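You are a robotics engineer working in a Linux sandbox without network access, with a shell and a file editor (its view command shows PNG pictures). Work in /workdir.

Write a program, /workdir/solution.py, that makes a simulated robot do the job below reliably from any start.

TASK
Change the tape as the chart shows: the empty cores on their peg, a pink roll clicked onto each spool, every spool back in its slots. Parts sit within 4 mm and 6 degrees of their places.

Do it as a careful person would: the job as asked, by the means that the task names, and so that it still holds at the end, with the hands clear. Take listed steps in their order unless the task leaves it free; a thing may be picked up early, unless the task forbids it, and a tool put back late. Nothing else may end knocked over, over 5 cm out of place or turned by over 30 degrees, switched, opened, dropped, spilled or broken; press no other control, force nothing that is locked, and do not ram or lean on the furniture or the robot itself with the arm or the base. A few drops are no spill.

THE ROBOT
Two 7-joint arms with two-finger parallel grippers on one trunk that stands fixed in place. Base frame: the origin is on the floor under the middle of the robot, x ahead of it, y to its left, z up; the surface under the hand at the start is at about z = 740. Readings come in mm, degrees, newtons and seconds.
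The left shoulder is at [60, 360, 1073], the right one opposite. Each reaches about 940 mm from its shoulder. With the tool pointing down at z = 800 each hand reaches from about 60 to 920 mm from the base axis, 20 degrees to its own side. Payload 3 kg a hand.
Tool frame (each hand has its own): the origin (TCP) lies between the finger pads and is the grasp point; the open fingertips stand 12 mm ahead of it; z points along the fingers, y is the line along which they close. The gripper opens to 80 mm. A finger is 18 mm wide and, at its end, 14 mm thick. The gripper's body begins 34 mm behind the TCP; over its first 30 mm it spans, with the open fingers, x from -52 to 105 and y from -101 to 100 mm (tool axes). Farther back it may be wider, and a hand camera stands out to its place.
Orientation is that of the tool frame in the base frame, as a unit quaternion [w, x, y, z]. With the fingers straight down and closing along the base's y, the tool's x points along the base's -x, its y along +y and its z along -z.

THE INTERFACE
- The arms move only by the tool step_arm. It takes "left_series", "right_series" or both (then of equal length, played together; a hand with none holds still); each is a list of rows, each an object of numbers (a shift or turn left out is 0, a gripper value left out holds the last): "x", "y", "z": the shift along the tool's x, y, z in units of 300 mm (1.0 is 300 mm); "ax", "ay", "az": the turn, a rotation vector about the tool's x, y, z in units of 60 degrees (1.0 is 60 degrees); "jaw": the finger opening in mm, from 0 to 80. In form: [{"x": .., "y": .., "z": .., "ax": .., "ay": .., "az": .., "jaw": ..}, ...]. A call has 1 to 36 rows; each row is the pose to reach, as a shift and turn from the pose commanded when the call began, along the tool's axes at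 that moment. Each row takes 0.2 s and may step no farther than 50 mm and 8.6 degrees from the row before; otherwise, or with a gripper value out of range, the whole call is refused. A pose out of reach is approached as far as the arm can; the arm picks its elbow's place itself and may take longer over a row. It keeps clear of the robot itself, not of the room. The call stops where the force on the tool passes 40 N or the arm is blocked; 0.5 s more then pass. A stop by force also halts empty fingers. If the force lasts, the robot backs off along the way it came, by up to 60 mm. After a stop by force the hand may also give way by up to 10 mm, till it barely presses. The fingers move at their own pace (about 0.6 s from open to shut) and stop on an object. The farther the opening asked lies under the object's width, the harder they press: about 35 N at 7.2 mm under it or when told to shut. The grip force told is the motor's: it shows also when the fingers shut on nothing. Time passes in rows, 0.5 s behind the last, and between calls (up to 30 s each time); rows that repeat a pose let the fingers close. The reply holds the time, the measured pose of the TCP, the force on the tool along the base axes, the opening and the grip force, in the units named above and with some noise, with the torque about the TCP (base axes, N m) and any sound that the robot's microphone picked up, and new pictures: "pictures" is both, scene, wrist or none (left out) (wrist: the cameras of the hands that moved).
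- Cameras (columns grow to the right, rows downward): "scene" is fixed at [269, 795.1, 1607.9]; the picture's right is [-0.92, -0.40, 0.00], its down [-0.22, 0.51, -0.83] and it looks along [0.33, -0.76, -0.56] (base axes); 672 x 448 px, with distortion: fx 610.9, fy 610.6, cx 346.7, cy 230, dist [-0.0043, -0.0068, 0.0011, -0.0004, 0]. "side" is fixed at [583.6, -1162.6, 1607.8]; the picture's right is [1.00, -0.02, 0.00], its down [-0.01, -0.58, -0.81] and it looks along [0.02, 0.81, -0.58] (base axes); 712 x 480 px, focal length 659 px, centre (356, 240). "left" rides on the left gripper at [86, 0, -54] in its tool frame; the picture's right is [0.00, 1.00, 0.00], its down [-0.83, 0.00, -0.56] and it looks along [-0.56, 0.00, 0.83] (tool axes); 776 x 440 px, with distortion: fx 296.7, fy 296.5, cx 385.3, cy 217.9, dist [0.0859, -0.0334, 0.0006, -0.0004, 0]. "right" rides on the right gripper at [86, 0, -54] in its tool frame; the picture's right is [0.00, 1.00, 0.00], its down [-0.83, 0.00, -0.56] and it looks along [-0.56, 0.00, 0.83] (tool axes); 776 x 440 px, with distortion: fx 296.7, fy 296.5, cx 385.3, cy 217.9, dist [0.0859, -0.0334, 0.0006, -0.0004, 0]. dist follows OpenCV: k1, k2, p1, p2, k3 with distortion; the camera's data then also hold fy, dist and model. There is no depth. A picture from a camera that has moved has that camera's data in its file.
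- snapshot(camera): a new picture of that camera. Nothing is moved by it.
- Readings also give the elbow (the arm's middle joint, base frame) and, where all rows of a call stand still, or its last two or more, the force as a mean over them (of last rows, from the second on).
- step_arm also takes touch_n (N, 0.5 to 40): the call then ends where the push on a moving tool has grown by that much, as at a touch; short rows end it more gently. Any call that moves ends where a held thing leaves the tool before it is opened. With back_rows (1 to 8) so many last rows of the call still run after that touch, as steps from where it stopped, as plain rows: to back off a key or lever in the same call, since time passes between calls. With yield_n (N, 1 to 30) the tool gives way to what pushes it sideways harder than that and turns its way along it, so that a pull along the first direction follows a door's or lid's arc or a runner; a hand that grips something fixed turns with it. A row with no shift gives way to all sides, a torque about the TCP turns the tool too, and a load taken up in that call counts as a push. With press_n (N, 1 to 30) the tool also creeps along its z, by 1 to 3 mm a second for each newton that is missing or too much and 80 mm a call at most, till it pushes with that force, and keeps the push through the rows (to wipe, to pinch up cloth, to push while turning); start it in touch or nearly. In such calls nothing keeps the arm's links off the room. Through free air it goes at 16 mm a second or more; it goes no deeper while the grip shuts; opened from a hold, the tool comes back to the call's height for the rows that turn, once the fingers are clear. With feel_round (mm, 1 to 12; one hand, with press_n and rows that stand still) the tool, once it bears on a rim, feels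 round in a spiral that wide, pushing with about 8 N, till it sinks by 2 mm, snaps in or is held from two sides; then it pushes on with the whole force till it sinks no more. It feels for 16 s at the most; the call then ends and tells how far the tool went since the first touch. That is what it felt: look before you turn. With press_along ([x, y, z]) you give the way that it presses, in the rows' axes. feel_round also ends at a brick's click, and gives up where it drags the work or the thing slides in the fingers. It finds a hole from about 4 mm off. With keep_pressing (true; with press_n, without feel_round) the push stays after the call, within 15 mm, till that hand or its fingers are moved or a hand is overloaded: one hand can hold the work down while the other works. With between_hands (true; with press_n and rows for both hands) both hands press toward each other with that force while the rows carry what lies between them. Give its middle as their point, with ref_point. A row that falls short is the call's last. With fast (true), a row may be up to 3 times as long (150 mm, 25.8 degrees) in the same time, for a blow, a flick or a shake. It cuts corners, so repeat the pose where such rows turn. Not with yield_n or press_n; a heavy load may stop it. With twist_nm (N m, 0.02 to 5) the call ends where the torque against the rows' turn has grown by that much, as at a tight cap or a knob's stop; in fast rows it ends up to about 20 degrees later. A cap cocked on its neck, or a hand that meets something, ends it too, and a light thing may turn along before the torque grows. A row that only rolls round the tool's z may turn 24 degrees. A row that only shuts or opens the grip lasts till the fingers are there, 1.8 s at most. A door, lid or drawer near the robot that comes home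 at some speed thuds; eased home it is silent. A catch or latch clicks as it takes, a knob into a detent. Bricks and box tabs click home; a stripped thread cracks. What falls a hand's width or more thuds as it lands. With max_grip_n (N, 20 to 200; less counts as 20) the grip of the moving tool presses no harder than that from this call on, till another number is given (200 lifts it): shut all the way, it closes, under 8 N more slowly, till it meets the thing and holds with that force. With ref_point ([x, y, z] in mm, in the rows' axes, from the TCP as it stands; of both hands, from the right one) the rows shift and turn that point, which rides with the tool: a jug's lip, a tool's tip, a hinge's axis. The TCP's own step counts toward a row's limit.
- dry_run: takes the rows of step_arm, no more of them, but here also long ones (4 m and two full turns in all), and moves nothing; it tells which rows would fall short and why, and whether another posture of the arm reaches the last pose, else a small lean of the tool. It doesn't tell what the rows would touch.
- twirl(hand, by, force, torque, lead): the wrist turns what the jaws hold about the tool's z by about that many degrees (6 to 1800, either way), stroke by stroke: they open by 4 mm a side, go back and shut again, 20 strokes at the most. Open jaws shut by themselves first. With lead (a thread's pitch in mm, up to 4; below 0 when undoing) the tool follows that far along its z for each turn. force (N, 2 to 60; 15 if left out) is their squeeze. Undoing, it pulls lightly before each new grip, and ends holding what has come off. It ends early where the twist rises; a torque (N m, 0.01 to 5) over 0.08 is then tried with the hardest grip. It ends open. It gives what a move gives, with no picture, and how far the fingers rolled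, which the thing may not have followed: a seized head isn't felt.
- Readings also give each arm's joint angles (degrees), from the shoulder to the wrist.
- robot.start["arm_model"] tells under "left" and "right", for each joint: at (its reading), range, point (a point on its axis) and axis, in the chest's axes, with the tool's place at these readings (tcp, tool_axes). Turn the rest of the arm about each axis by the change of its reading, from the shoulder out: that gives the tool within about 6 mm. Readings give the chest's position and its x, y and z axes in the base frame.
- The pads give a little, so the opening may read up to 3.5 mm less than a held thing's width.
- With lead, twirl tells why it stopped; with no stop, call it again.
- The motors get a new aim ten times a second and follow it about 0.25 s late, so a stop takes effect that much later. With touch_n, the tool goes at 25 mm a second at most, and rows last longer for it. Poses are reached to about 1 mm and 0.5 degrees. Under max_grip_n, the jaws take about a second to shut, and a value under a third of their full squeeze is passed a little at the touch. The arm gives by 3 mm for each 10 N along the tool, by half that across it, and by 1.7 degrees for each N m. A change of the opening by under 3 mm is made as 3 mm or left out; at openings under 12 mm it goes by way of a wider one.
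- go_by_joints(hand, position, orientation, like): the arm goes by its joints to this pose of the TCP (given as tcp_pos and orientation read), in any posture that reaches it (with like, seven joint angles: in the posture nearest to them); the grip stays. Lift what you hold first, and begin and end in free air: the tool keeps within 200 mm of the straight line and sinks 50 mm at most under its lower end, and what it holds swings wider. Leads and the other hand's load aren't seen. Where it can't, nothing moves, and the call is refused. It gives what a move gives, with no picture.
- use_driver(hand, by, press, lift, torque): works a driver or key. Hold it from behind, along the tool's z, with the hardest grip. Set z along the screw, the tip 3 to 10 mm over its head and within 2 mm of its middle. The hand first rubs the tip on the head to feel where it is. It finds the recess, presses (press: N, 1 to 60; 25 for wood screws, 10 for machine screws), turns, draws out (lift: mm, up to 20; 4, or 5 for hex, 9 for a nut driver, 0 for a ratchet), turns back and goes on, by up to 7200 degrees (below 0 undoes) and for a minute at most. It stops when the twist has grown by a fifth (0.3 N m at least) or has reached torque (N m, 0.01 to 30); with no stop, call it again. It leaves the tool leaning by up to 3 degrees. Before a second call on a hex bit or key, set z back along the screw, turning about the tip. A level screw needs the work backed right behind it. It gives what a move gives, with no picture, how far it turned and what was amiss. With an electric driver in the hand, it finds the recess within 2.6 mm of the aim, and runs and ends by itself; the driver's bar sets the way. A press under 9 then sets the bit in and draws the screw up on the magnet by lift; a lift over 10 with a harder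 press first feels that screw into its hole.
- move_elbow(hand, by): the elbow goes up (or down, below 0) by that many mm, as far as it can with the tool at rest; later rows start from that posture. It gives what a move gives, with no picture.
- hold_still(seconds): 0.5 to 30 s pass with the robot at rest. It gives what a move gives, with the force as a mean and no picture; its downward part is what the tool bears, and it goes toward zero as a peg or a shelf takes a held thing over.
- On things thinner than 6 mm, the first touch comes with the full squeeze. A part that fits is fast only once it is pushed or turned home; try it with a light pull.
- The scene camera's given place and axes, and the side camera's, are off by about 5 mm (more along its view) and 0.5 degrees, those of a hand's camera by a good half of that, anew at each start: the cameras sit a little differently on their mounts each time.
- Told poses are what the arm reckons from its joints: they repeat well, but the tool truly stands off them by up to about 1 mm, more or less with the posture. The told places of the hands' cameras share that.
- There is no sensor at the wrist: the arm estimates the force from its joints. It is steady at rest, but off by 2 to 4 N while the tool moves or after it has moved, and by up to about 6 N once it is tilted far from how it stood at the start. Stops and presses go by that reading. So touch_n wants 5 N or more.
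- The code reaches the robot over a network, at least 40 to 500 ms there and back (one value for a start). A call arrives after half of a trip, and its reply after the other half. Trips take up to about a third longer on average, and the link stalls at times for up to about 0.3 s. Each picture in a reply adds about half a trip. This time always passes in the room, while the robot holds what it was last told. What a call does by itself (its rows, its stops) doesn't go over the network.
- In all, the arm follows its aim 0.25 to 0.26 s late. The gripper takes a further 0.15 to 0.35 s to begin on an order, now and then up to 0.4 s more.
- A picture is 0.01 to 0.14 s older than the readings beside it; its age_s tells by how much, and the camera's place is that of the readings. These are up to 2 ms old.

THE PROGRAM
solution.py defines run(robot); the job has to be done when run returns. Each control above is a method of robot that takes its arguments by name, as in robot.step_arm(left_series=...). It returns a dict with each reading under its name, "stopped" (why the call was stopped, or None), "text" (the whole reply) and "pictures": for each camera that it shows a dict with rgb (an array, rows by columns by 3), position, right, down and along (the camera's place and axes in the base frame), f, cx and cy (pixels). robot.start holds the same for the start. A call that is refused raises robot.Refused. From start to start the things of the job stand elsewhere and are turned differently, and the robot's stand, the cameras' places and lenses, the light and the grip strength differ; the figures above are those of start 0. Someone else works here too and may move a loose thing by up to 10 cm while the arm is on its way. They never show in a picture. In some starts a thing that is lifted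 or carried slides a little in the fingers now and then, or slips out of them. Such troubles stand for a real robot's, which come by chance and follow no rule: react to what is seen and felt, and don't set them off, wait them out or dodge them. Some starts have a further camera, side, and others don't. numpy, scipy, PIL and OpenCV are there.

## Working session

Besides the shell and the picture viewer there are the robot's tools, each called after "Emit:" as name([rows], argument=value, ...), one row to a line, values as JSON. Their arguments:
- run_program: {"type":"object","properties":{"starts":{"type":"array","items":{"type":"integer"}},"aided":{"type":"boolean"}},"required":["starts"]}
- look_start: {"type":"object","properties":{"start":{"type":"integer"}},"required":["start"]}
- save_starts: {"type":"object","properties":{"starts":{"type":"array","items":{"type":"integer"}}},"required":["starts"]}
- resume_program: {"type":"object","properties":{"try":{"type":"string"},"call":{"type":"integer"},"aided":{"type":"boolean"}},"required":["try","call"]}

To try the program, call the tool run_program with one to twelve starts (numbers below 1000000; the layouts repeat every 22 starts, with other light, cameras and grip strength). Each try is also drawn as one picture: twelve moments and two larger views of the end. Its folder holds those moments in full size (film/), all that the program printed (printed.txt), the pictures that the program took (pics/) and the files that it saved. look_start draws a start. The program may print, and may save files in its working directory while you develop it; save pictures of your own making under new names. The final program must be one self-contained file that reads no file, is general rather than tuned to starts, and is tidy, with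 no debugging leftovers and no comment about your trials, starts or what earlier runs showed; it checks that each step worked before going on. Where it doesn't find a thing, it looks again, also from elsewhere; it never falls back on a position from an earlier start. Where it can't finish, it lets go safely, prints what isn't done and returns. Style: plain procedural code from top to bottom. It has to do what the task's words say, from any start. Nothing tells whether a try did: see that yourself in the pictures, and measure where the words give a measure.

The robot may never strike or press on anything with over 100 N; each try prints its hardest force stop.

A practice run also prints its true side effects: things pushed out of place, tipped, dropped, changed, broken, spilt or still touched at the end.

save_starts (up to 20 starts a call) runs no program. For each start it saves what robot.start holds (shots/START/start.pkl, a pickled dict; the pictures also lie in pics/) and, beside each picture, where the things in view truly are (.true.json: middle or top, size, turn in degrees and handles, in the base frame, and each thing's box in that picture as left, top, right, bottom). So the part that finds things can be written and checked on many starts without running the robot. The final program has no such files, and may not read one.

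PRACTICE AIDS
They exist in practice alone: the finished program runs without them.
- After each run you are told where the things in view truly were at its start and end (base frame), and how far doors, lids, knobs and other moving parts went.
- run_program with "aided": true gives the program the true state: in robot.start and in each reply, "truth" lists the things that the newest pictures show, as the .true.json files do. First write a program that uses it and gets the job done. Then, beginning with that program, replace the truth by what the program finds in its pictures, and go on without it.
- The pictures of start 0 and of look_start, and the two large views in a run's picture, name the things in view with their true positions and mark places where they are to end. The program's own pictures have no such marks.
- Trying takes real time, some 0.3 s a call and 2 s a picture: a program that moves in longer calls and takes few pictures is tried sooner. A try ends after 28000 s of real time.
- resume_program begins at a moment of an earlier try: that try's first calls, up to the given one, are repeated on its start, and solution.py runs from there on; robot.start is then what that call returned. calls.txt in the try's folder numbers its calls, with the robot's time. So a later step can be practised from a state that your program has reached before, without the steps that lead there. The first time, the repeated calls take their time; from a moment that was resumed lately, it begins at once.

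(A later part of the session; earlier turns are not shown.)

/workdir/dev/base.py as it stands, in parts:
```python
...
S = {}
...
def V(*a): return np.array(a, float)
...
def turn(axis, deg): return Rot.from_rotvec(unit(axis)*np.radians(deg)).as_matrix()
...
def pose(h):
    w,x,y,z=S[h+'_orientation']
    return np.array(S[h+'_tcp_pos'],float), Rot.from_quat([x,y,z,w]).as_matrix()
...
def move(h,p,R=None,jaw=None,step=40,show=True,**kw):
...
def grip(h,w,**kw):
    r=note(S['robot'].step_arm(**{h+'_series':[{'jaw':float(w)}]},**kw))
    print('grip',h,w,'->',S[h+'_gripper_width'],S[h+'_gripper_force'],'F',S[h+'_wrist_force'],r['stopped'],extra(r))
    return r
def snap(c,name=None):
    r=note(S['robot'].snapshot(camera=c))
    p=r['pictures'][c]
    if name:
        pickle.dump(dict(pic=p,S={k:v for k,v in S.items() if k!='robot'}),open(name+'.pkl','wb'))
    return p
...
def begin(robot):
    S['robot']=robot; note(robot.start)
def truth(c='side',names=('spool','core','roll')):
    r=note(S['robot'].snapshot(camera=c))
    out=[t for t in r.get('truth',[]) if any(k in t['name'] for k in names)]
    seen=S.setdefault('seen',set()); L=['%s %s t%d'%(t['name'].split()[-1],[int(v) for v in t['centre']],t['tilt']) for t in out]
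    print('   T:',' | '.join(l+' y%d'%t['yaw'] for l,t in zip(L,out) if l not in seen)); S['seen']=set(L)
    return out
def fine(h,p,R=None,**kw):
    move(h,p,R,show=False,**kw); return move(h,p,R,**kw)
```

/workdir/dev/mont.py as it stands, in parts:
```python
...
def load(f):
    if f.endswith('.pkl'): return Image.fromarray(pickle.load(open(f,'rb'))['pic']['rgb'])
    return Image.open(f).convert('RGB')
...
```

Emit:
resume_program(try="runs/005_start0", call=34, aided=true)

```text
start 0: the program ran to its end; ended at 96 s after 56 calls; force stops 0; side effects: td new1 is still touched; td hub2 is still touched; picture: runs/007_start0/film.png
truly, at the start (base frame, mm): tape spool middle [708.0, 78.0, 825.0], turned 155.0 degrees; empty core middle [708.0, 78.0, 824.0], turned 108.0 degrees; tape spool middle [708.0, 0.0, 825.0], turned 155.0 degrees; empty core middle [708.0, 0.0, 824.0], turned 108.0 degrees; tape spool middle [708.0, -78.0, 825.0], turned 156.0 degrees; empty core middle [708.0, -78.0, 824.0], turned 108.0 degrees; pink tape roll middle [607.0, -237.0, 752.0], turned -7.0 degrees; pink tape roll middle [764.0, -230.0, 752.0], turned 43.0 degrees; pink tape roll middle [589.0, -372.0, 752.0], turned 175.0 degrees; wide tape dispenser middle [676.0, 61.0, 797.0], turned -90.0 degrees; coupler ring middle [656.0, 360.0, 748.0], turned -90.0 degrees; bucket lid middle [753.0, -706.0, 1038.0], turned 0.0 degrees; coupler ring middle [656.0, 420.0, 748.0], turned -90.0 degrees
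truly, at the end (base frame, mm): tape spool middle [708.0, 78.0, 825.0], turned 180.0 degrees; empty core middle [708.0, 78.0, 824.0], turned 180.0 degrees; tape spool middle [708.0, 0.0, 825.0], turned 180.0 degrees; empty core middle [708.0, 0.0, 824.0], turned 180.0 degrees; tape spool middle [651.0, -18.0, 1018.0], turned 92.0 degrees; empty core middle [707.0, -86.0, 847.0], turned 175.0 degrees; pink tape roll middle [607.0, -237.0, 752.0], turned -7.0 degrees; pink tape roll middle [650.0, -83.0, 1022.0], turned 1.0 degrees; pink tape roll middle [589.0, -372.0, 752.0], turned 175.0 degrees; wide tape dispenser middle [676.0, 62.0, 797.0], turned -90.0 degrees; tape chart middle [979.0, -27.0, 873.0], turned -92.0 degrees; coupler ring middle [656.0, 360.0, 748.0], turned -90.0 degrees
 err [-0.4  0.2  1.3] 0.2 F [-2.2, -1.0, 1.2] w 14.8 35.1 q [-7.5, 23.4, -13.0, 105.4, 81.4, 108.2, -130.6] stop  []
move right [ 646.   60. 1000.] err [0.  0.3 0.2] 0.2 F [0.4, 1.6, -0.2] w 0.0 0.1 q [42.5, 35.2, -9.3, 78.6, 5.8, 66.8, 32.6] stop  []
   T: spool [650, 312, 1101] t96 y92
move right [646. 196. 900.] err [-0.7 -1.3 -0.8] 0.4 F [-0.4, 0.9, -1.2] w 0.0 0.1 q [45.0, 73.3, -5.7, 25.9, 5.7, 81.1, 42.7] stop  []
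   T: spool [650, 312, 1100] t96 y92
move right [646. 196. 840.] err [-1.1  0.  14. ] 0.3 F [-3.1, -2.3, 6.4] w 0.0 0.7 q [44.1, 73.5, -1.8, 32.0, 1.7, 74.3, 43.0] stop  ['right hand out of reach, approached as far as the arm can: row 6 (row 6: the arm is stretched; short by 10.0 mm and 0.0 degrees)']
   T: spool [650, 312, 1101] t96 y92
grip right 80 -> 80.0 0.1 F [-0.4, 0.2, -0.1] None []
   T: spool [650, 312, 1100] t96 y92
move right [ 646.  196. 1000.] err [ -1.8  -1.5 -64.4] 0.5 F [-2.2, -0.2, -0.7] w 80.0 0.2 q [43.9, 68.9, -1.3, 28.6, 1.1, 82.1, 43.5] stop  ['right hand out of reach, approached as far as the arm can: row 3 (row 3: the arm is stretched; short by 25.0 mm and 0.0 degrees)']
   T: 
move right [ 650. -200. 1000.] err [0.4 0.1 0.8] 0.4 F [-1.0, -0.1, -0.2] w 40.0 0.0 q [21.9, 15.0, -7.3, 109.6, 2.7, 55.6, 13.1] stop  []
move left [ 650.    0. 1020.] err [ 0.4 -0.5 -1.4] 0.0 F [-1.2, 0.3, 1.4] w 14.8 35.2 q [14.4, 29.9, 2.0, 106.7, 101.2, 78.1, -137.9] stop  []
move right [ 719. -230.  900.] err [-0.1 -0.4  0. ] 0.1 F [-1.5, 0.5, -0.1] w 40.0 0.1 q [6.5, 32.6, 5.3, 98.3, -3.9, 49.4, -76.6] stop  []
move right [ 719. -230.  790.] err [-0.6  0.1 -0.4] 0.2 F [-0.6, -0.7, -1.3] w 40.0 0.1 q [6.9, 43.9, 4.7, 97.4, -5.4, 38.9, -75.4] stop  []
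move right [ 719. -230.  768.] err [0.3 0.2 0.2] 0.7 F [-1.2, -1.0, -0.3] w 40.0 0.0 q [6.8, 46.5, 4.7, 96.6, -5.8, 36.6, -75.7] stop  []
grip right 0 -> 14.0 34.9 F [-1.6, -0.9, -0.7] None []
   T: spool [651, -18, 1018] t96 y92
move right [ 719. -230.  900.] err [-0.1  0.   0.2] 0.2 F [-0.7, -0.3, -0.7] w 14.0 34.3 q [5.4, 32.6, 6.5, 98.3, -4.6, 49.3, -75.9] stop  []
   T: roll [763, -230, 884] t1 y42
move right [ 650. -200. 1065.] err [ 1.   1.5 -0.5] 0.5 F [-0.3, -0.7, -1.8] w 14.0 34.8 q [-10.6, 11.4, 15.9, 111.3, 47.9, 63.4, -64.5] stop  []
   T: spool [651, -18, 1018] t97 y92 | roll [682, -210, 1031] t45 y-2
move right [ 650. -100. 1065.] err [0.  0.3 0.3] 0.4 F [-1.1, -2.7, 0.1] w 14.0 34.9 q [-11.9, 23.5, 20.1, 111.8, 89.3, 79.9, -44.6] stop  []
   T: roll [650, -83, 1021] t91 y1
```

```bash
cd /workdir/runs/007_start0; head -16 printed.txt | cut -c1-250; python3 /workdir/dev/mont.py f0.pkl f1.pkl f2.pkl f3.pkl f4.pkl f5.pkl g1.pkl g2.pkl -g 0.8; sed -n 34,50p calls.txt
```

```text
move left [ 650.    0. 1020.] err [-0.1  0.9 -0.2] 0.2 F [-2.6, -0.2, 1.4] w 14.7 34.7 q [16.3, 29.7, -0.4, 106.7, 101.6, 79.3, -137.6] stop  []
   T: spool [708, 78, 825] t90 y180 | core [708, 78, 824] t90 y180 | spool [708, 0, 825] t90 y180 | core [708, 0, 824] t90 y180 | spool [650, -17, 1020] t90 y-176 | core [650, -17, 1020] t90 y-176 | roll [607, -237, 752] t0 y-7 | roll [764, -230, 752
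move right [ 630. -200. 1060.] err [0.9 0.3 0.3] 0.1 F [-1.3, -1.9, -1.3] w 80.0 0.0 q [6.1, 8.0, -1.7, 115.6, 51.7, 64.1, -22.6] stop  []
move right [ 625.9  -96.6 1019.1] err [-0.6  0.2 -0.5] 0.5 F [-1.6, -3.1, 0.1] w 80.0 0.0 q [0.8, 24.1, 6.1, 116.1, 93.1, 84.3, -50.1] stop  []
move right [ 625.9  -56.6 1019.1] err [-0.2  0.1  0.1] 0.5 F [0.1, -2.8, -0.3] w 80.0 0.0 q [3.3, 25.0, 8.2, 114.7, 95.8, 80.6, -50.0] stop  []
move right [ 625.9  -21.6 1019.1] err [ 0.7  0.6 -0.1] 0.4 F [-0.2, -3.3, -1.2] w 80.0 0.0 q [5.7, 26.2, 9.9, 112.9, 98.3, 77.1, -50.5] stop  []
   T: 
grip right 0 -> 75.3 16.9 F [-0.7, -3.5, -0.7] None []
   T: 
move right [ 625.9  -76.6 1019.1] err [ 0.2 17.5  0. ] 0.1 F [-1.0, -3.5, 0.3] w 52.3 0.2 q [2.9, 24.8, 8.4, 115.0, 95.9, 80.4, -50.5] stop stopped in row 9 (right hand): the held thing left the tool; the comma ['heard: thud']
   T: spool [650, -17, 1019] t96 y92 | core [707, -86, 847] t172 y175
move left [ 650.  330. 1100.] err [-0.4  0.2  1.3] 0.2 F [-2.2, -1.0, 1.2] w 14.8 35.1 q [-7.5, 23.4, -13.0, 105.4, 81.4, 108.2, -130.6] stop  []
move right [ 646.   60. 1000.] err [0.  0.3 0.2] 0.2 F [0.4, 1.6, -0.2] w 0.0 0.1 q [42.5, 35.2, -9.3, 78.6, 5.8, 66.8, 32.6] stop  []
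   T: spool [650, 312, 1101] t96 y92
move right [646. 196. 900.] err [-0.7 -1.3 -0.8] 0.4 F [-0.4, 0.9, -1.2] w 0.0 0.1 q [45.0, 73.3, -5.7, 25.9, 5.7, 81.1, 42.7] stop  []
   T: spool [650, 312, 1100] t96 y92
34 36.8 s snapshot
35 38.1 s step_arm
36 39.0 s step_arm
37 39.2 s snapshot
38 41.2 s step_arm
39 43.1 s step_arm
40 44.0 s step_arm
41 44.3 s snapshot
42 44.6 s snapshot
43 45.8 s step_arm
44 46.6 s step_arm
45 46.8 s snapshot
46 49.1 s step_arm
47 49.3 s snapshot
48 49.6 s snapshot
49 51.2 s step_arm
50 51.4 s snapshot
```

View /tmp/m.png

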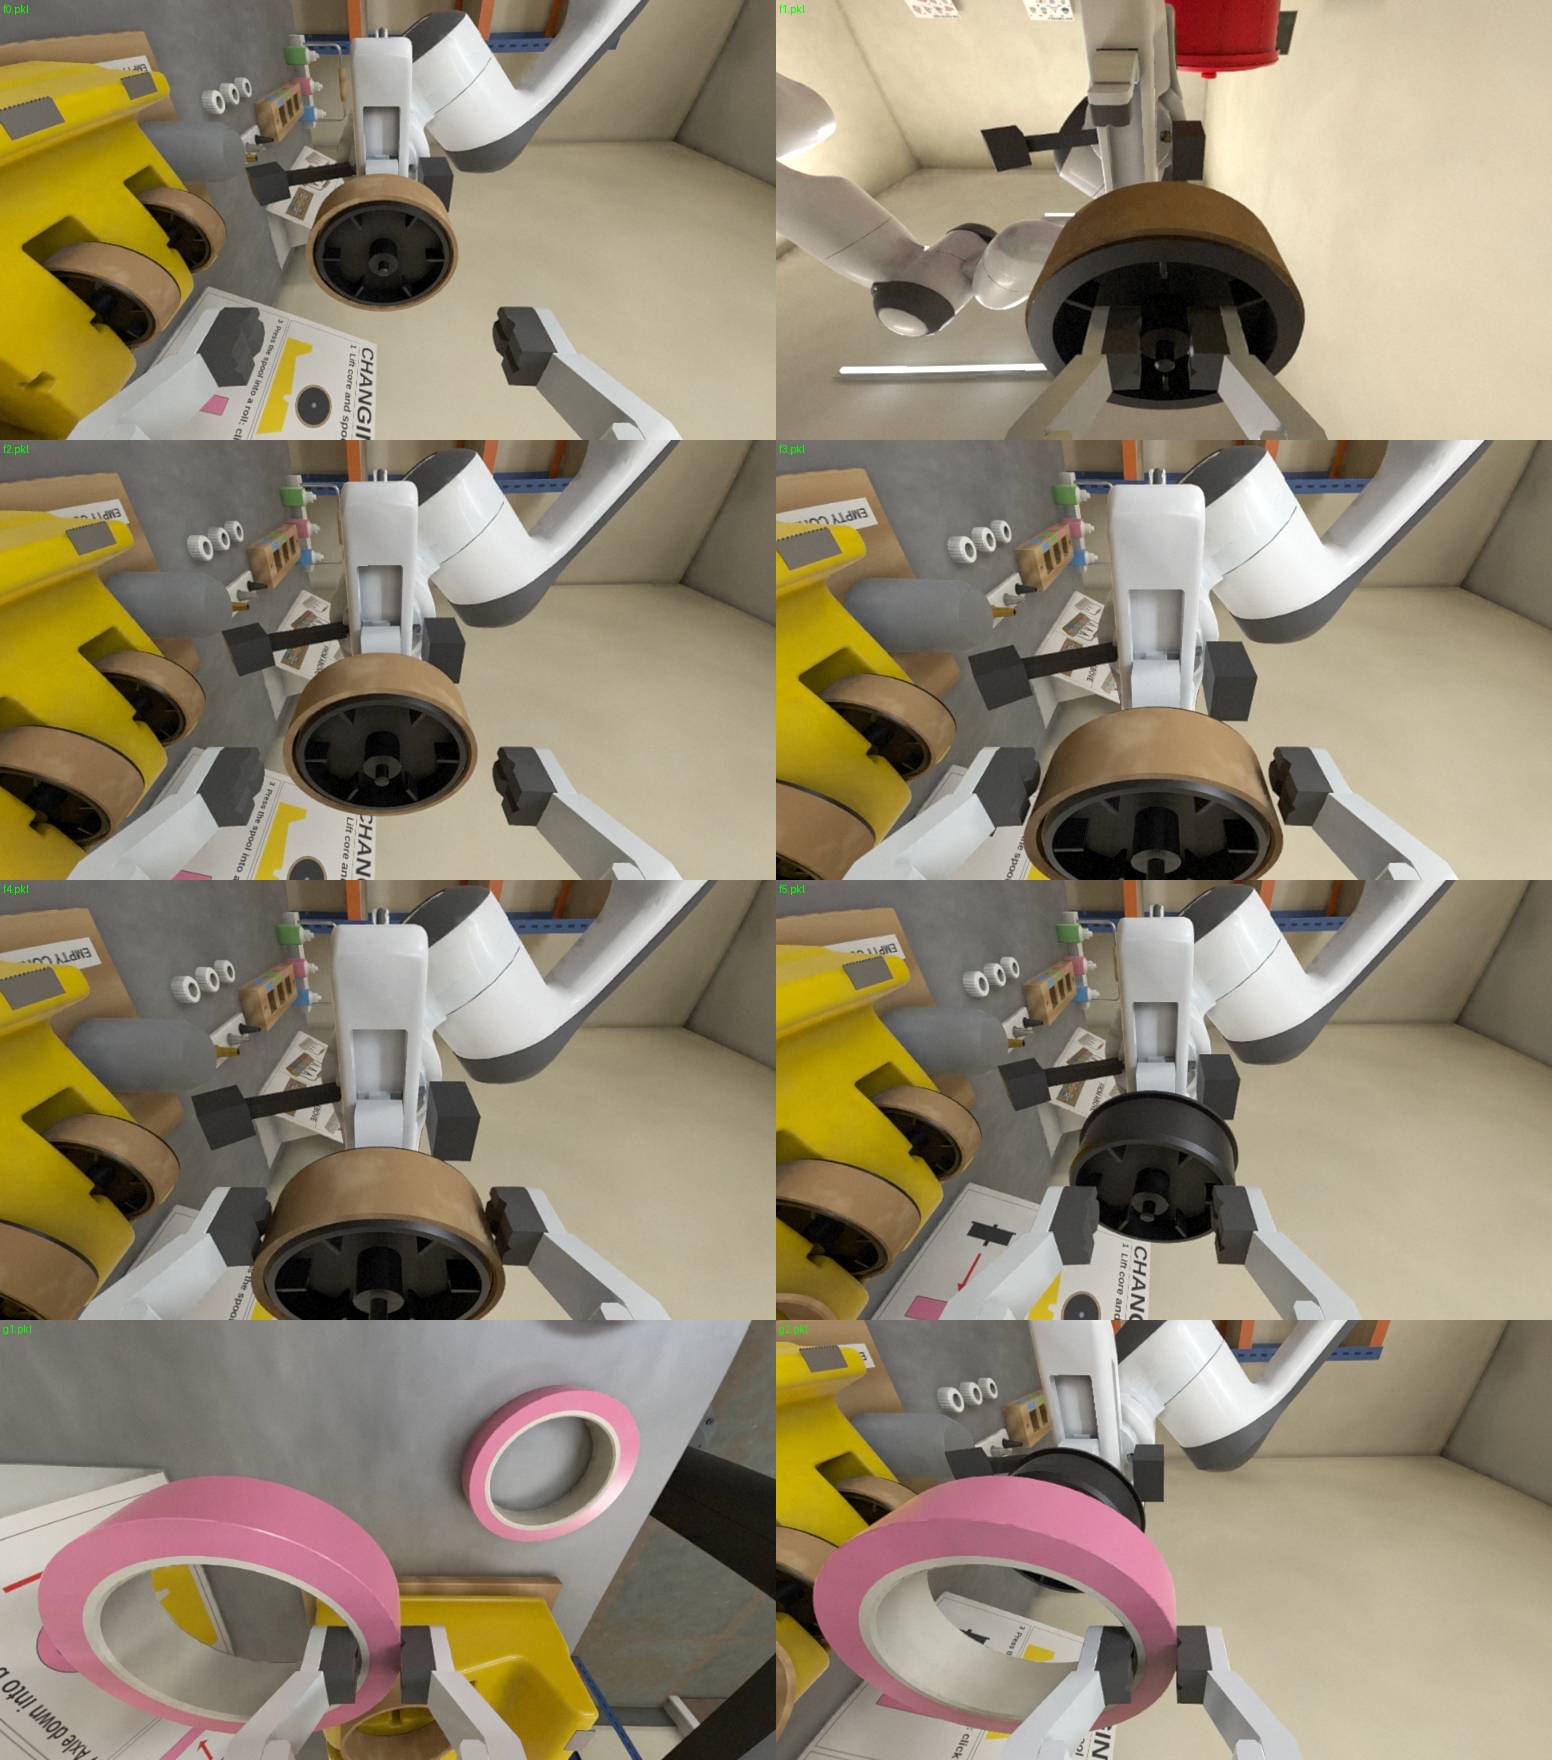

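```bash
cd /workdir/runs/007_start0; tail -3 calls.txt; cd /workdir/dev && cat > e6.py <<'EOF'
def run(robot):
    begin(robot)
    p,LH=pose('left'); RH=pose('right')[1]
    fine('left',V(649.5,0,1020),turn(V(1,0,0),-6.5)@LH); truth()
    fine('right',V(650,-65,1064),RH); truth()
    for y in (-58,-54,-50,-47,-44,-42,-40,-38,-36):
        r=move('right',V(650,y,1064),RH,step=2); truth()
        if S['right_wrist_force'][1]<-9: break
    snap('right','h0'); snap('left','h1')
    grip('right',24); truth()
    move('right',V(650,-70,1064),RH,step=10); truth(); snap('right','h2')
    fine('right',V(650,-70,1020),RH,jaw=78); snap('right','h3')
    for y in (-55,-50,-47,-44,-42,-40,-38,-36,-34,-32,-30,-28):
        r=move('right',V(650,y,1020),RH,step=2); print(pose('left')[0],S['left_wrist_force'],S['left_gripper_width']); truth()
        if r['stopped']: break
    snap('right','h4'); snap('left','h5')
    move('right',V(650,-70,1020),RH,step=10); truth(); snap('right','h6'); snap('left','h7')
EOF
cat base.py e6.py > ../solution.py
```

```text
88 95.2 s snapshot
89 95.5 s snapshot
90 95.8 s snapshot
```

Emit:
resume_program(try="runs/007_start0", call=90, aided=true)

```text
start 0: the program ran to its end; ended at 145 s after 64 calls; force stops 0; side effects: td hub2 is still touched; picture: runs/008_start0/film.png
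truly, at the start (base frame, mm): tape spool middle [708.0, 78.0, 825.0], turned 155.0 degrees; empty core middle [708.0, 78.0, 824.0], turned 108.0 degrees; tape spool middle [708.0, 0.0, 825.0], turned 155.0 degrees; empty core middle [708.0, 0.0, 824.0], turned 108.0 degrees; tape spool middle [708.0, -78.0, 825.0], turned 156.0 degrees; empty core middle [708.0, -78.0, 824.0], turned 108.0 degrees; pink tape roll middle [607.0, -237.0, 752.0], turned -7.0 degrees; pink tape roll middle [764.0, -230.0, 752.0], turned 43.0 degrees; pink tape roll middle [589.0, -372.0, 752.0], turned 175.0 degrees; wide tape dispenser middle [676.0, 61.0, 797.0], turned -90.0 degrees; coupler ring middle [656.0, 360.0, 748.0], turned -90.0 degrees; bucket lid middle [753.0, -706.0, 1038.0], turned 0.0 degrees; coupler ring middle [656.0, 420.0, 748.0], turned -90.0 degrees
truly, at the end (base frame, mm): tape spool middle [708.0, 78.0, 825.0], turned 180.0 degrees; empty core middle [708.0, 78.0, 824.0], turned 180.0 degrees; tape spool middle [708.0, 0.0, 825.0], turned 180.0 degrees; empty core middle [708.0, 0.0, 824.0], turned 180.0 degrees; tape spool middle [649.0, -18.0, 1020.0], turned 143.0 degrees; empty core middle [707.0, -86.0, 847.0], turned 175.0 degrees; pink tape roll middle [607.0, -237.0, 752.0], turned -7.0 degrees; pink tape roll middle [649.0, -18.0, 1020.0], turned 0.0 degrees; pink tape roll middle [589.0, -372.0, 752.0], turned 175.0 degrees; wide tape dispenser middle [676.0, 62.0, 797.0], turned -90.0 degrees; tape chart middle [979.0, -27.0, 873.0], turned -92.0 degrees
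0.8] 0.0 F [-1.1, -5.1, -2.1] w 77.7 0.3 q [-7.5, 30.2, 21.9, 109.1, 91.8, 74.3, -49.0] stop  []
[ 649.8    1.7 1019.5] [-3.5, 4.1, 1.8] 14.7
   T: spool [650, -16, 1021] t86 y-97 | roll [650, -21, 1021] t90 y1
move right [ 650.  -42. 1020.] err [-0.2  0.5  0.1] 0.2 F [-0.2, -5.7, -2.5] w 77.7 1.0 q [-7.3, 30.0, 22.1, 109.2, 92.1, 73.8, -48.9] stop  []
[ 649.4    1.2 1019.9] [-3.6, 4.2, 2.9] 14.7
   T: spool [649, -16, 1021] t90 y167 | roll [649, -18, 1022] t90 y0
move right [ 650.  -40. 1020.] err [ 0.4 -0.6 -0.2] 0.2 F [-0.9, -6.4, -2.2] w 77.7 0.5 q [-7.2, 30.1, 22.1, 109.1, 92.1, 73.7, -49.0] stop  []
[ 649.7    2.1 1019.5] [-3.4, 5.2, 2.0] 14.7
   T: spool [650, -16, 1021] t90 y163 | roll [650, -17, 1021] t90 y0
move right [ 650.  -38. 1020.] err [ 0.5 -1.4 -0.1] 0.3 F [-0.2, -9.2, -2.7] w 77.7 0.5 q [-7.1, 30.2, 22.2, 109.1, 92.5, 73.6, -49.0] stop  []
[ 649.7    3.6 1019.6] [-4.3, 7.8, 2.9] 14.7
   T: spool [650, -14, 1021] t90 y154 | roll [650, -15, 1021] t90 y1
move right [ 650.  -36. 1020.] err [ 0.5 -2.1 -0.4] 0.1 F [0.9, -11.7, -2.2] w 77.7 0.5 q [-7.0, 30.4, 22.3, 108.9, 92.4, 73.6, -49.2] stop  []
[ 650.2    4.9 1019.3] [-4.9, 10.0, 2.9] 14.7
   T: spool [650, -13, 1021] t90 y150 | roll [650, -14, 1021] t90 y1
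move right [ 650.  -34. 1020.] err [ 1.1 -1.9 -0.2] 0.2 F [1.4, -15.3, -3.0] w 77.7 0.5 q [-6.9, 30.4, 22.3, 108.8, 92.5, 73.3, -49.2] stop  []
[ 650.5    6.8 1019.8] [-5.2, 13.3, 4.2] 14.7
   T: spool [651, -11, 1021] t90 y155 | roll [650, -12, 1021] t90 y0
move right [ 650.  -32. 1020.] err [ 0.9 -2.3 -0.4] 0.3 F [3.1, -18.9, -3.4] w 77.7 0.7 q [-6.7, 30.5, 22.5, 108.7, 92.7, 73.1, -49.1] stop  []
[ 650.6    8.5 1019.3] [-6.5, 16.8, 4.4] 14.7
   T: spool [651, -9, 1021] t90 y154 | roll [650, -10, 1021] t90 y0
move right [ 650.  -30. 1020.] err [ 1.2 -2.  -0.9] 0.4 F [2.9, -22.7, -3.9] w 77.7 0.9 q [-6.5, 30.6, 22.5, 108.5, 92.6, 72.8, -48.7] stop  []
[ 651.2   10.5 1019.1] [-6.8, 20.7, 5.1] 14.8
   T: spool [651, -7, 1021] t90 y179 | roll [651, -8, 1021] t90 y0
move right [ 650.  -28. 1020.] err [ 0.8 -2.6 -0.5] 0.4 F [6.0, -25.3, -5.1] w 77.7 0.4 q [-6.5, 30.5, 22.6, 108.7, 93.0, 72.5, -49.0] stop  ['heard: snap']
[ 650.6   10.8 1019.5] [-10.1, 22.7, 6.7] 14.8
   T: spool [650, -6, 1021] t90 y165 | roll [650, -6, 1021] t90 y0
move right [ 650.  -70. 1020.] err [-5.3 15.3  3.3] 1.2 F [0.0, -2.3, 0.9] w 77.6 0.1 q [-8.7, 29.3, 21.8, 110.2, 90.9, 76.4, -49.1] stop  []
   T: spool [649, -18, 1020] t91 y143 | roll [649, -18, 1020] t91 y0
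```

```bash
cd /workdir/runs/008_start0; head -42 printed.txt | cut -c1-250 | sed 's/q \[.*\] stop/stop/'; python3 /workdir/dev/mont.py h0.pkl h2.pkl h3.pkl h4.pkl h6.pkl h7.pkl -g 0.8
```

```text
move left [ 649.5    0.  1020. ] err [-0.3  0.2 -0.2] 0.5 F [-2.7, -0.1, 1.9] w 14.8 34.7 stop  []
   T: spool [708, 78, 825] t90 y180 | core [708, 78, 824] t90 y180 | spool [708, 0, 825] t90 y180 | core [708, 0, 824] t90 y180 | spool [649, -18, 1021] t90 y159 | core [707, -86, 847] t172 y175 | roll [607, -237, 752] t0 y-7 | roll [650, -83, 1021] 
move right [ 650.  -65. 1064.] err [ 0.2  0.5 -0.2] 0.2 F [-0.3, -1.3, -1.2] w 14.0 35.0 stop  []
   T: roll [650, -49, 1020] t91 y1
move right [ 650.  -58. 1064.] err [-0.5  0.  -0.3] 0.0 F [-0.3, -2.3, -0.7] w 14.0 35.6 stop  []
   T: roll [649, -42, 1020] t91 y1
move right [ 650.  -54. 1064.] err [ 0.7 -0.5  0. ] 0.2 F [-1.1, -2.8, -1.1] w 14.0 35.3 stop  []
   T: spool [650, -18, 1021] t90 y159 | roll [650, -38, 1021] t91 y1
move right [ 650.  -50. 1064.] err [ 0.1 -0.6 -0.2] 0.4 F [-1.7, -1.9, -1.1] w 14.0 35.1 stop  []
   T: spool [649, -18, 1021] t90 y159 | roll [650, -34, 1020] t91 y1
move right [ 650.  -47. 1064.] err [-0.5  0.8  0.4] 0.4 F [-1.6, -2.0, -0.9] w 14.0 35.1 stop  []
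   T: roll [649, -30, 1021] t91 y2
move right [ 650.  -44. 1064.] err [0.  0.3 0.2] 0.2 F [-1.3, -1.7, -0.5] w 14.0 34.6 stop  []
   T: roll [650, -27, 1021] t91 y1
move right [ 650.  -42. 1064.] err [ 0.1  0.1 -0.1] 0.4 F [-1.6, -2.7, -0.2] w 14.0 34.9 stop  []
   T: spool [650, -18, 1021] t90 y171 | roll [650, -26, 1020] t91 y1
move right [ 650.  -40. 1064.] err [ 0.5 -1.1 -0.2] 0.4 F [-1.8, -4.4, 0.6] w 14.0 35.5 stop  []
   T: spool [650, -17, 1021] t90 y-164 | roll [650, -25, 1020] t90 y0
move right [ 650.  -38. 1064.] err [ 0.3 -0.9  0.6] 0.2 F [-0.5, -5.5, 0.1] w 14.0 34.9 stop  []
   T: spool [649, -16, 1021] t88 y-112 | roll [650, -23, 1021] t91 y1
move right [ 650.  -36. 1064.] err [-0.2 -0.9  0.2] 0.2 F [-1.0, -7.9, 1.2] w 14.0 35.5 stop  []
   T: spool [650, -15, 1021] t86 y-106 | roll [650, -21, 1021] t90 y1
grip right 24 -> 23.8 0.2 F [-1.7, -6.1, 2.2] None []
   T: spool [649, -16, 1021] t83 y-95 | roll [650, -22, 1021] t87 y-3
move right [ 650.  -70. 1064.] err [-0.4  3.  -1.3] 0.4 F [-0.1, -1.6, -0.9] w 24.1 0.2 stop  []
   T: spool [649, -18, 1022] t83 y-95 | roll [649, -24, 1022] t87 y-3
move right [ 650.  -70. 1020.] err [ 0.1  0.  -0.5] 0.3 F [-1.8, -1.6, -1.4] w 77.6 0.0 stop  []
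move right [ 650.  -55. 1020.] err [-0.3  0.5 -0.1] 0.2 F [-1.0, -1.7, -0.6] w 77.6 0.2 stop  []
[ 649.1   -0.1 1019.5] [-2.7, -0.4, 0.9] 14.7
   T: roll [650, -24, 1022] t87 y-3
move right [ 650.  -50. 1020.] err [-0.2 -0.1  0.7] 0.2 F [-1.1, -1.1, -1.0] w 77.6 0.1 stop  []
[ 649.     0.1 1019.8] [-3.2, -0.1, 1.7] 14.7
   T: spool [649, -18, 1022] t84 y-95 | roll [649, -23, 1022] t88 y-2
move right [ 650.  -47. 1020.] err [ 0.5 -1.   0.2] 0.0 F [-1.1, -2.9, -1.7] w 77.7 0.1 stop  []
[ 649.3    0.6 1019.7] [-3.6, 1.5, 2.0] 14.7
   T: spool [649, -17, 1022] t85 y-96 | roll [650, -23, 1022] t89 y-1
move right [ 650.  -44. 1020.] err [ 0.8 -1.4 -0.8] 0.0 F [-1.1, -5.1, -2.1] w 77.7 0.3 stop  []
[ 649.8    1.7 1019.5] [-3.5, 4.1, 1.8] 14.7
   T: spool [650, -16, 1021] t86 y-97 | roll [650, -21, 1021] t90 y1
move right [ 650.  -42. 1020.] err [-0.2  0.5  0.1] 0.2 F [-0.2, -5.7, -2.5] w 77.7 1.0 stop  []
[ 649.4    1.2 1019.9] [-3.6, 4.2, 2.9] 14.7
   T: spool [649, -16, 1021] t90 y167 | roll [649, -18, 1022] t90 y0
```

View /tmp/m.png

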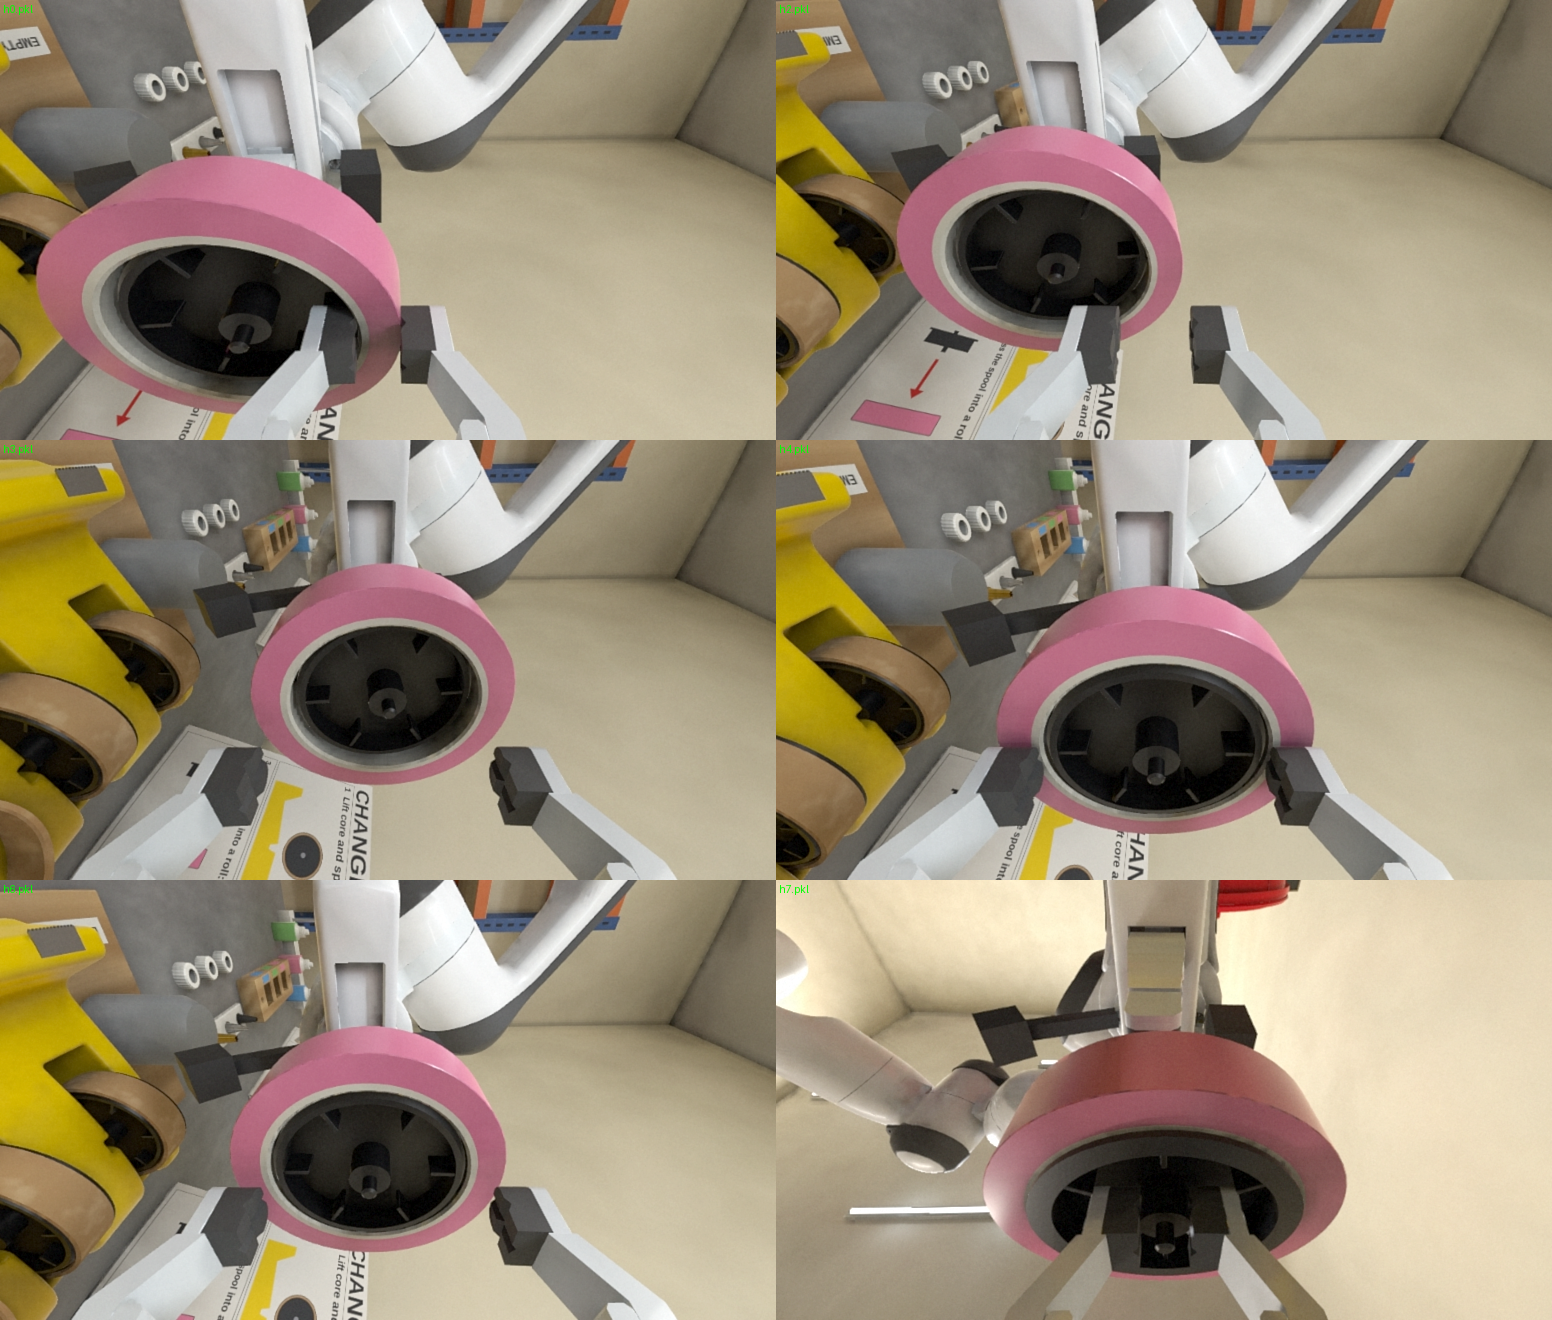

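```bash
cd /workdir; python3 - <<'EOF'
import pickle, numpy as np
from PIL import Image
np.set_printoptions(precision=3,suppress=True,linewidth=170)
from scipy.spatial.transform import Rotation as Rot
for s in range(0,24,2):
    d=pickle.load(open(f'shots/{s}/start.pkl','rb'))
    for h in ('left','right'):
        p=d['pictures'][h]; w,x,y,z=d[h+'_orientation']; R=Rot.from_quat([x,y,z,w]).as_matrix()
        print(s,h,R.T@(p['position']-d[h+'_tcp_pos']),R.T@p['along'],R.T@p['right'],p['f'],p['cx'],p['cy'],p['dist'][:2],p['rgb'].shape)
W=Image.new('RGB',(1760,1500))
for i,(s,h) in enumerate([(0,'left'),(1,'right'),(2,'left'),(3,'right'),(4,'left'),(5,'right'),(16,'left'),(7,'right')]):
    d=pickle.load(open(f'shots/{s}/start.pkl','rb'))
    im=Image.fromarray(d['pictures'][h]['rgb']); w,hh=im.size
    W.paste(im.crop((w//2-220,hh-185,w//2+220,hh)).resize((880,370),Image.BICUBIC),(880*(i%2),375*(i//2)))
W.save('/tmp/m.png')
EOF
```

```text
0 left [ 85.8   0.2 -54. ] [-0.561  0.001  0.828] [ 0.001  1.    -0.   ] 296.7 385.3 217.9 [ 0.086 -0.033] (440, 776, 3)
0 right [ 85.2  -1.4 -54.5] [-0.561  0.001  0.828] [ 0.001  1.    -0.001] 296.7 385.3 217.9 [ 0.086 -0.033] (440, 776, 3)
2 left [ 86.1   0.4 -54.3] [-0.561 -0.     0.828] [-0.001  1.    -0.   ] 296.7 385.3 217.9 [ 0.086 -0.033] (440, 776, 3)
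2 right [ 84.992   0.    -54.07 ] [-0.561 -0.     0.828] [-0.  1.  0.] 296.7 385.3 217.9 [ 0.086 -0.033] (440, 776, 3)
4 left [ 85.808  -0.1   -54.028] [-0.564  0.     0.826] [-0.  1. -0.] 296.7 385.3 217.9 [ 0.086 -0.033] (440, 776, 3)
4 right [ 85.508  -1.5   -53.929] [-0.564 -0.001  0.826] [0.    1.    0.001] 296.7 385.3 217.9 [ 0.086 -0.033] (440, 776, 3)
6 left [ 86.5   0.2 -54.2] [-0.562  0.001  0.827] [ 0.001  1.    -0.001] 296.7 385.3 217.9 [ 0.086 -0.033] (440, 776, 3)
6 right [ 86.7   1.3 -54.4] [-0.562  0.001  0.827] [ 0.001  1.    -0.001] 296.7 385.3 217.9 [ 0.086 -0.033] (440, 776, 3)
8 left [ 86.5   0.  -54.1] [-0.563  0.001  0.827] [ 0.     1.    -0.001] 296.7 385.3 217.9 [ 0.086 -0.033] (440, 776, 3)
8 right [ 87.    1.4 -54.3] [-0.562  0.001  0.827] [ 0.     1.    -0.001] 296.7 385.3 217.9 [ 0.086 -0.033] (440, 776, 3)
10 left [ 86.2  -0.3 -54.3] [-0.562 -0.002  0.827] [0.    1.    0.002] 296.7 385.3 217.9 [ 0.086 -0.033] (440, 776, 3)
10 right [ 87.2  -0.3 -54.2] [-0.563 -0.001  0.827] [0.001 1.    0.002] 296.7 385.3 217.9 [ 0.086 -0.033] (440, 776, 3)
12 left [ 86.2   0.1 -54.1] [-0.562 -0.     0.827] [-0.  1.  0.] 296.7 385.3 217.9 [ 0.086 -0.033] (440, 776, 3)
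12 right [ 84.9   0.4 -54.1] [-0.562  0.     0.827] [0. 1. 0.] 296.7 385.3 217.9 [ 0.086 -0.033] (440, 776, 3)
14 left [ 86.    0.2 -54. ] [-0.562 -0.001  0.827] [-0.     1.     0.001] 296.7 385.3 217.9 [ 0.086 -0.033] (440, 776, 3)
14 right [ 84.891  -0.9   -54.47 ] [-0.561 -0.001  0.828] [-0.     1.     0.001] 296.7 385.3 217.9 [ 0.086 -0.033] (440, 776, 3)
16 left [ 85.8  -0.2 -53.7] [-0.562 -0.     0.827] [0.001 1.    0.001] 296.7 385.3 217.9 [ 0.086 -0.033] (440, 776, 3)
16 right [ 86.397  -0.937 -54.202] [-0.563 -0.001  0.826] [0.    1.    0.002] 296.7 385.3 217.9 [ 0.086 -0.033] (440, 776, 3)
18 left [ 86.7  -0.3 -54.3] [-0.561 -0.     0.828] [-0.001  1.    -0.   ] 296.7 385.3 217.9 [ 0.086 -0.033] (440, 776, 3)
18 right [ 87.808   0.1   -54.024] [-0.561  0.     0.828] [-0.001  1.    -0.001] 296.7 385.3 217.9 [ 0.086 -0.033] (440, 776, 3)
20 left [ 85.8  -0.5 -54.4] [-0.563  0.     0.827] [0.001 1.    0.   ] 296.7 385.3 217.9 [ 0.086 -0.033] (440, 776, 3)
20 right [ 86.5  -1.8 -54.3] [-0.563 -0.     0.827] [0.001 1.    0.001] 296.7 385.3 217.9 [ 0.086 -0.033] (440, 776, 3)
22 left [ 86.6   0.  -54.1] [-0.562  0.     0.827] [0.001 1.    0.001] 296.7 385.3 217.9 [ 0.086 -0.033] (440, 776, 3)
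22 right [ 87.4   0.9 -54.1] [-0.562 -0.001  0.827] [0.    1.    0.001] 296.7 385.3 217.9 [ 0.086 -0.033] (440, 776, 3)
```

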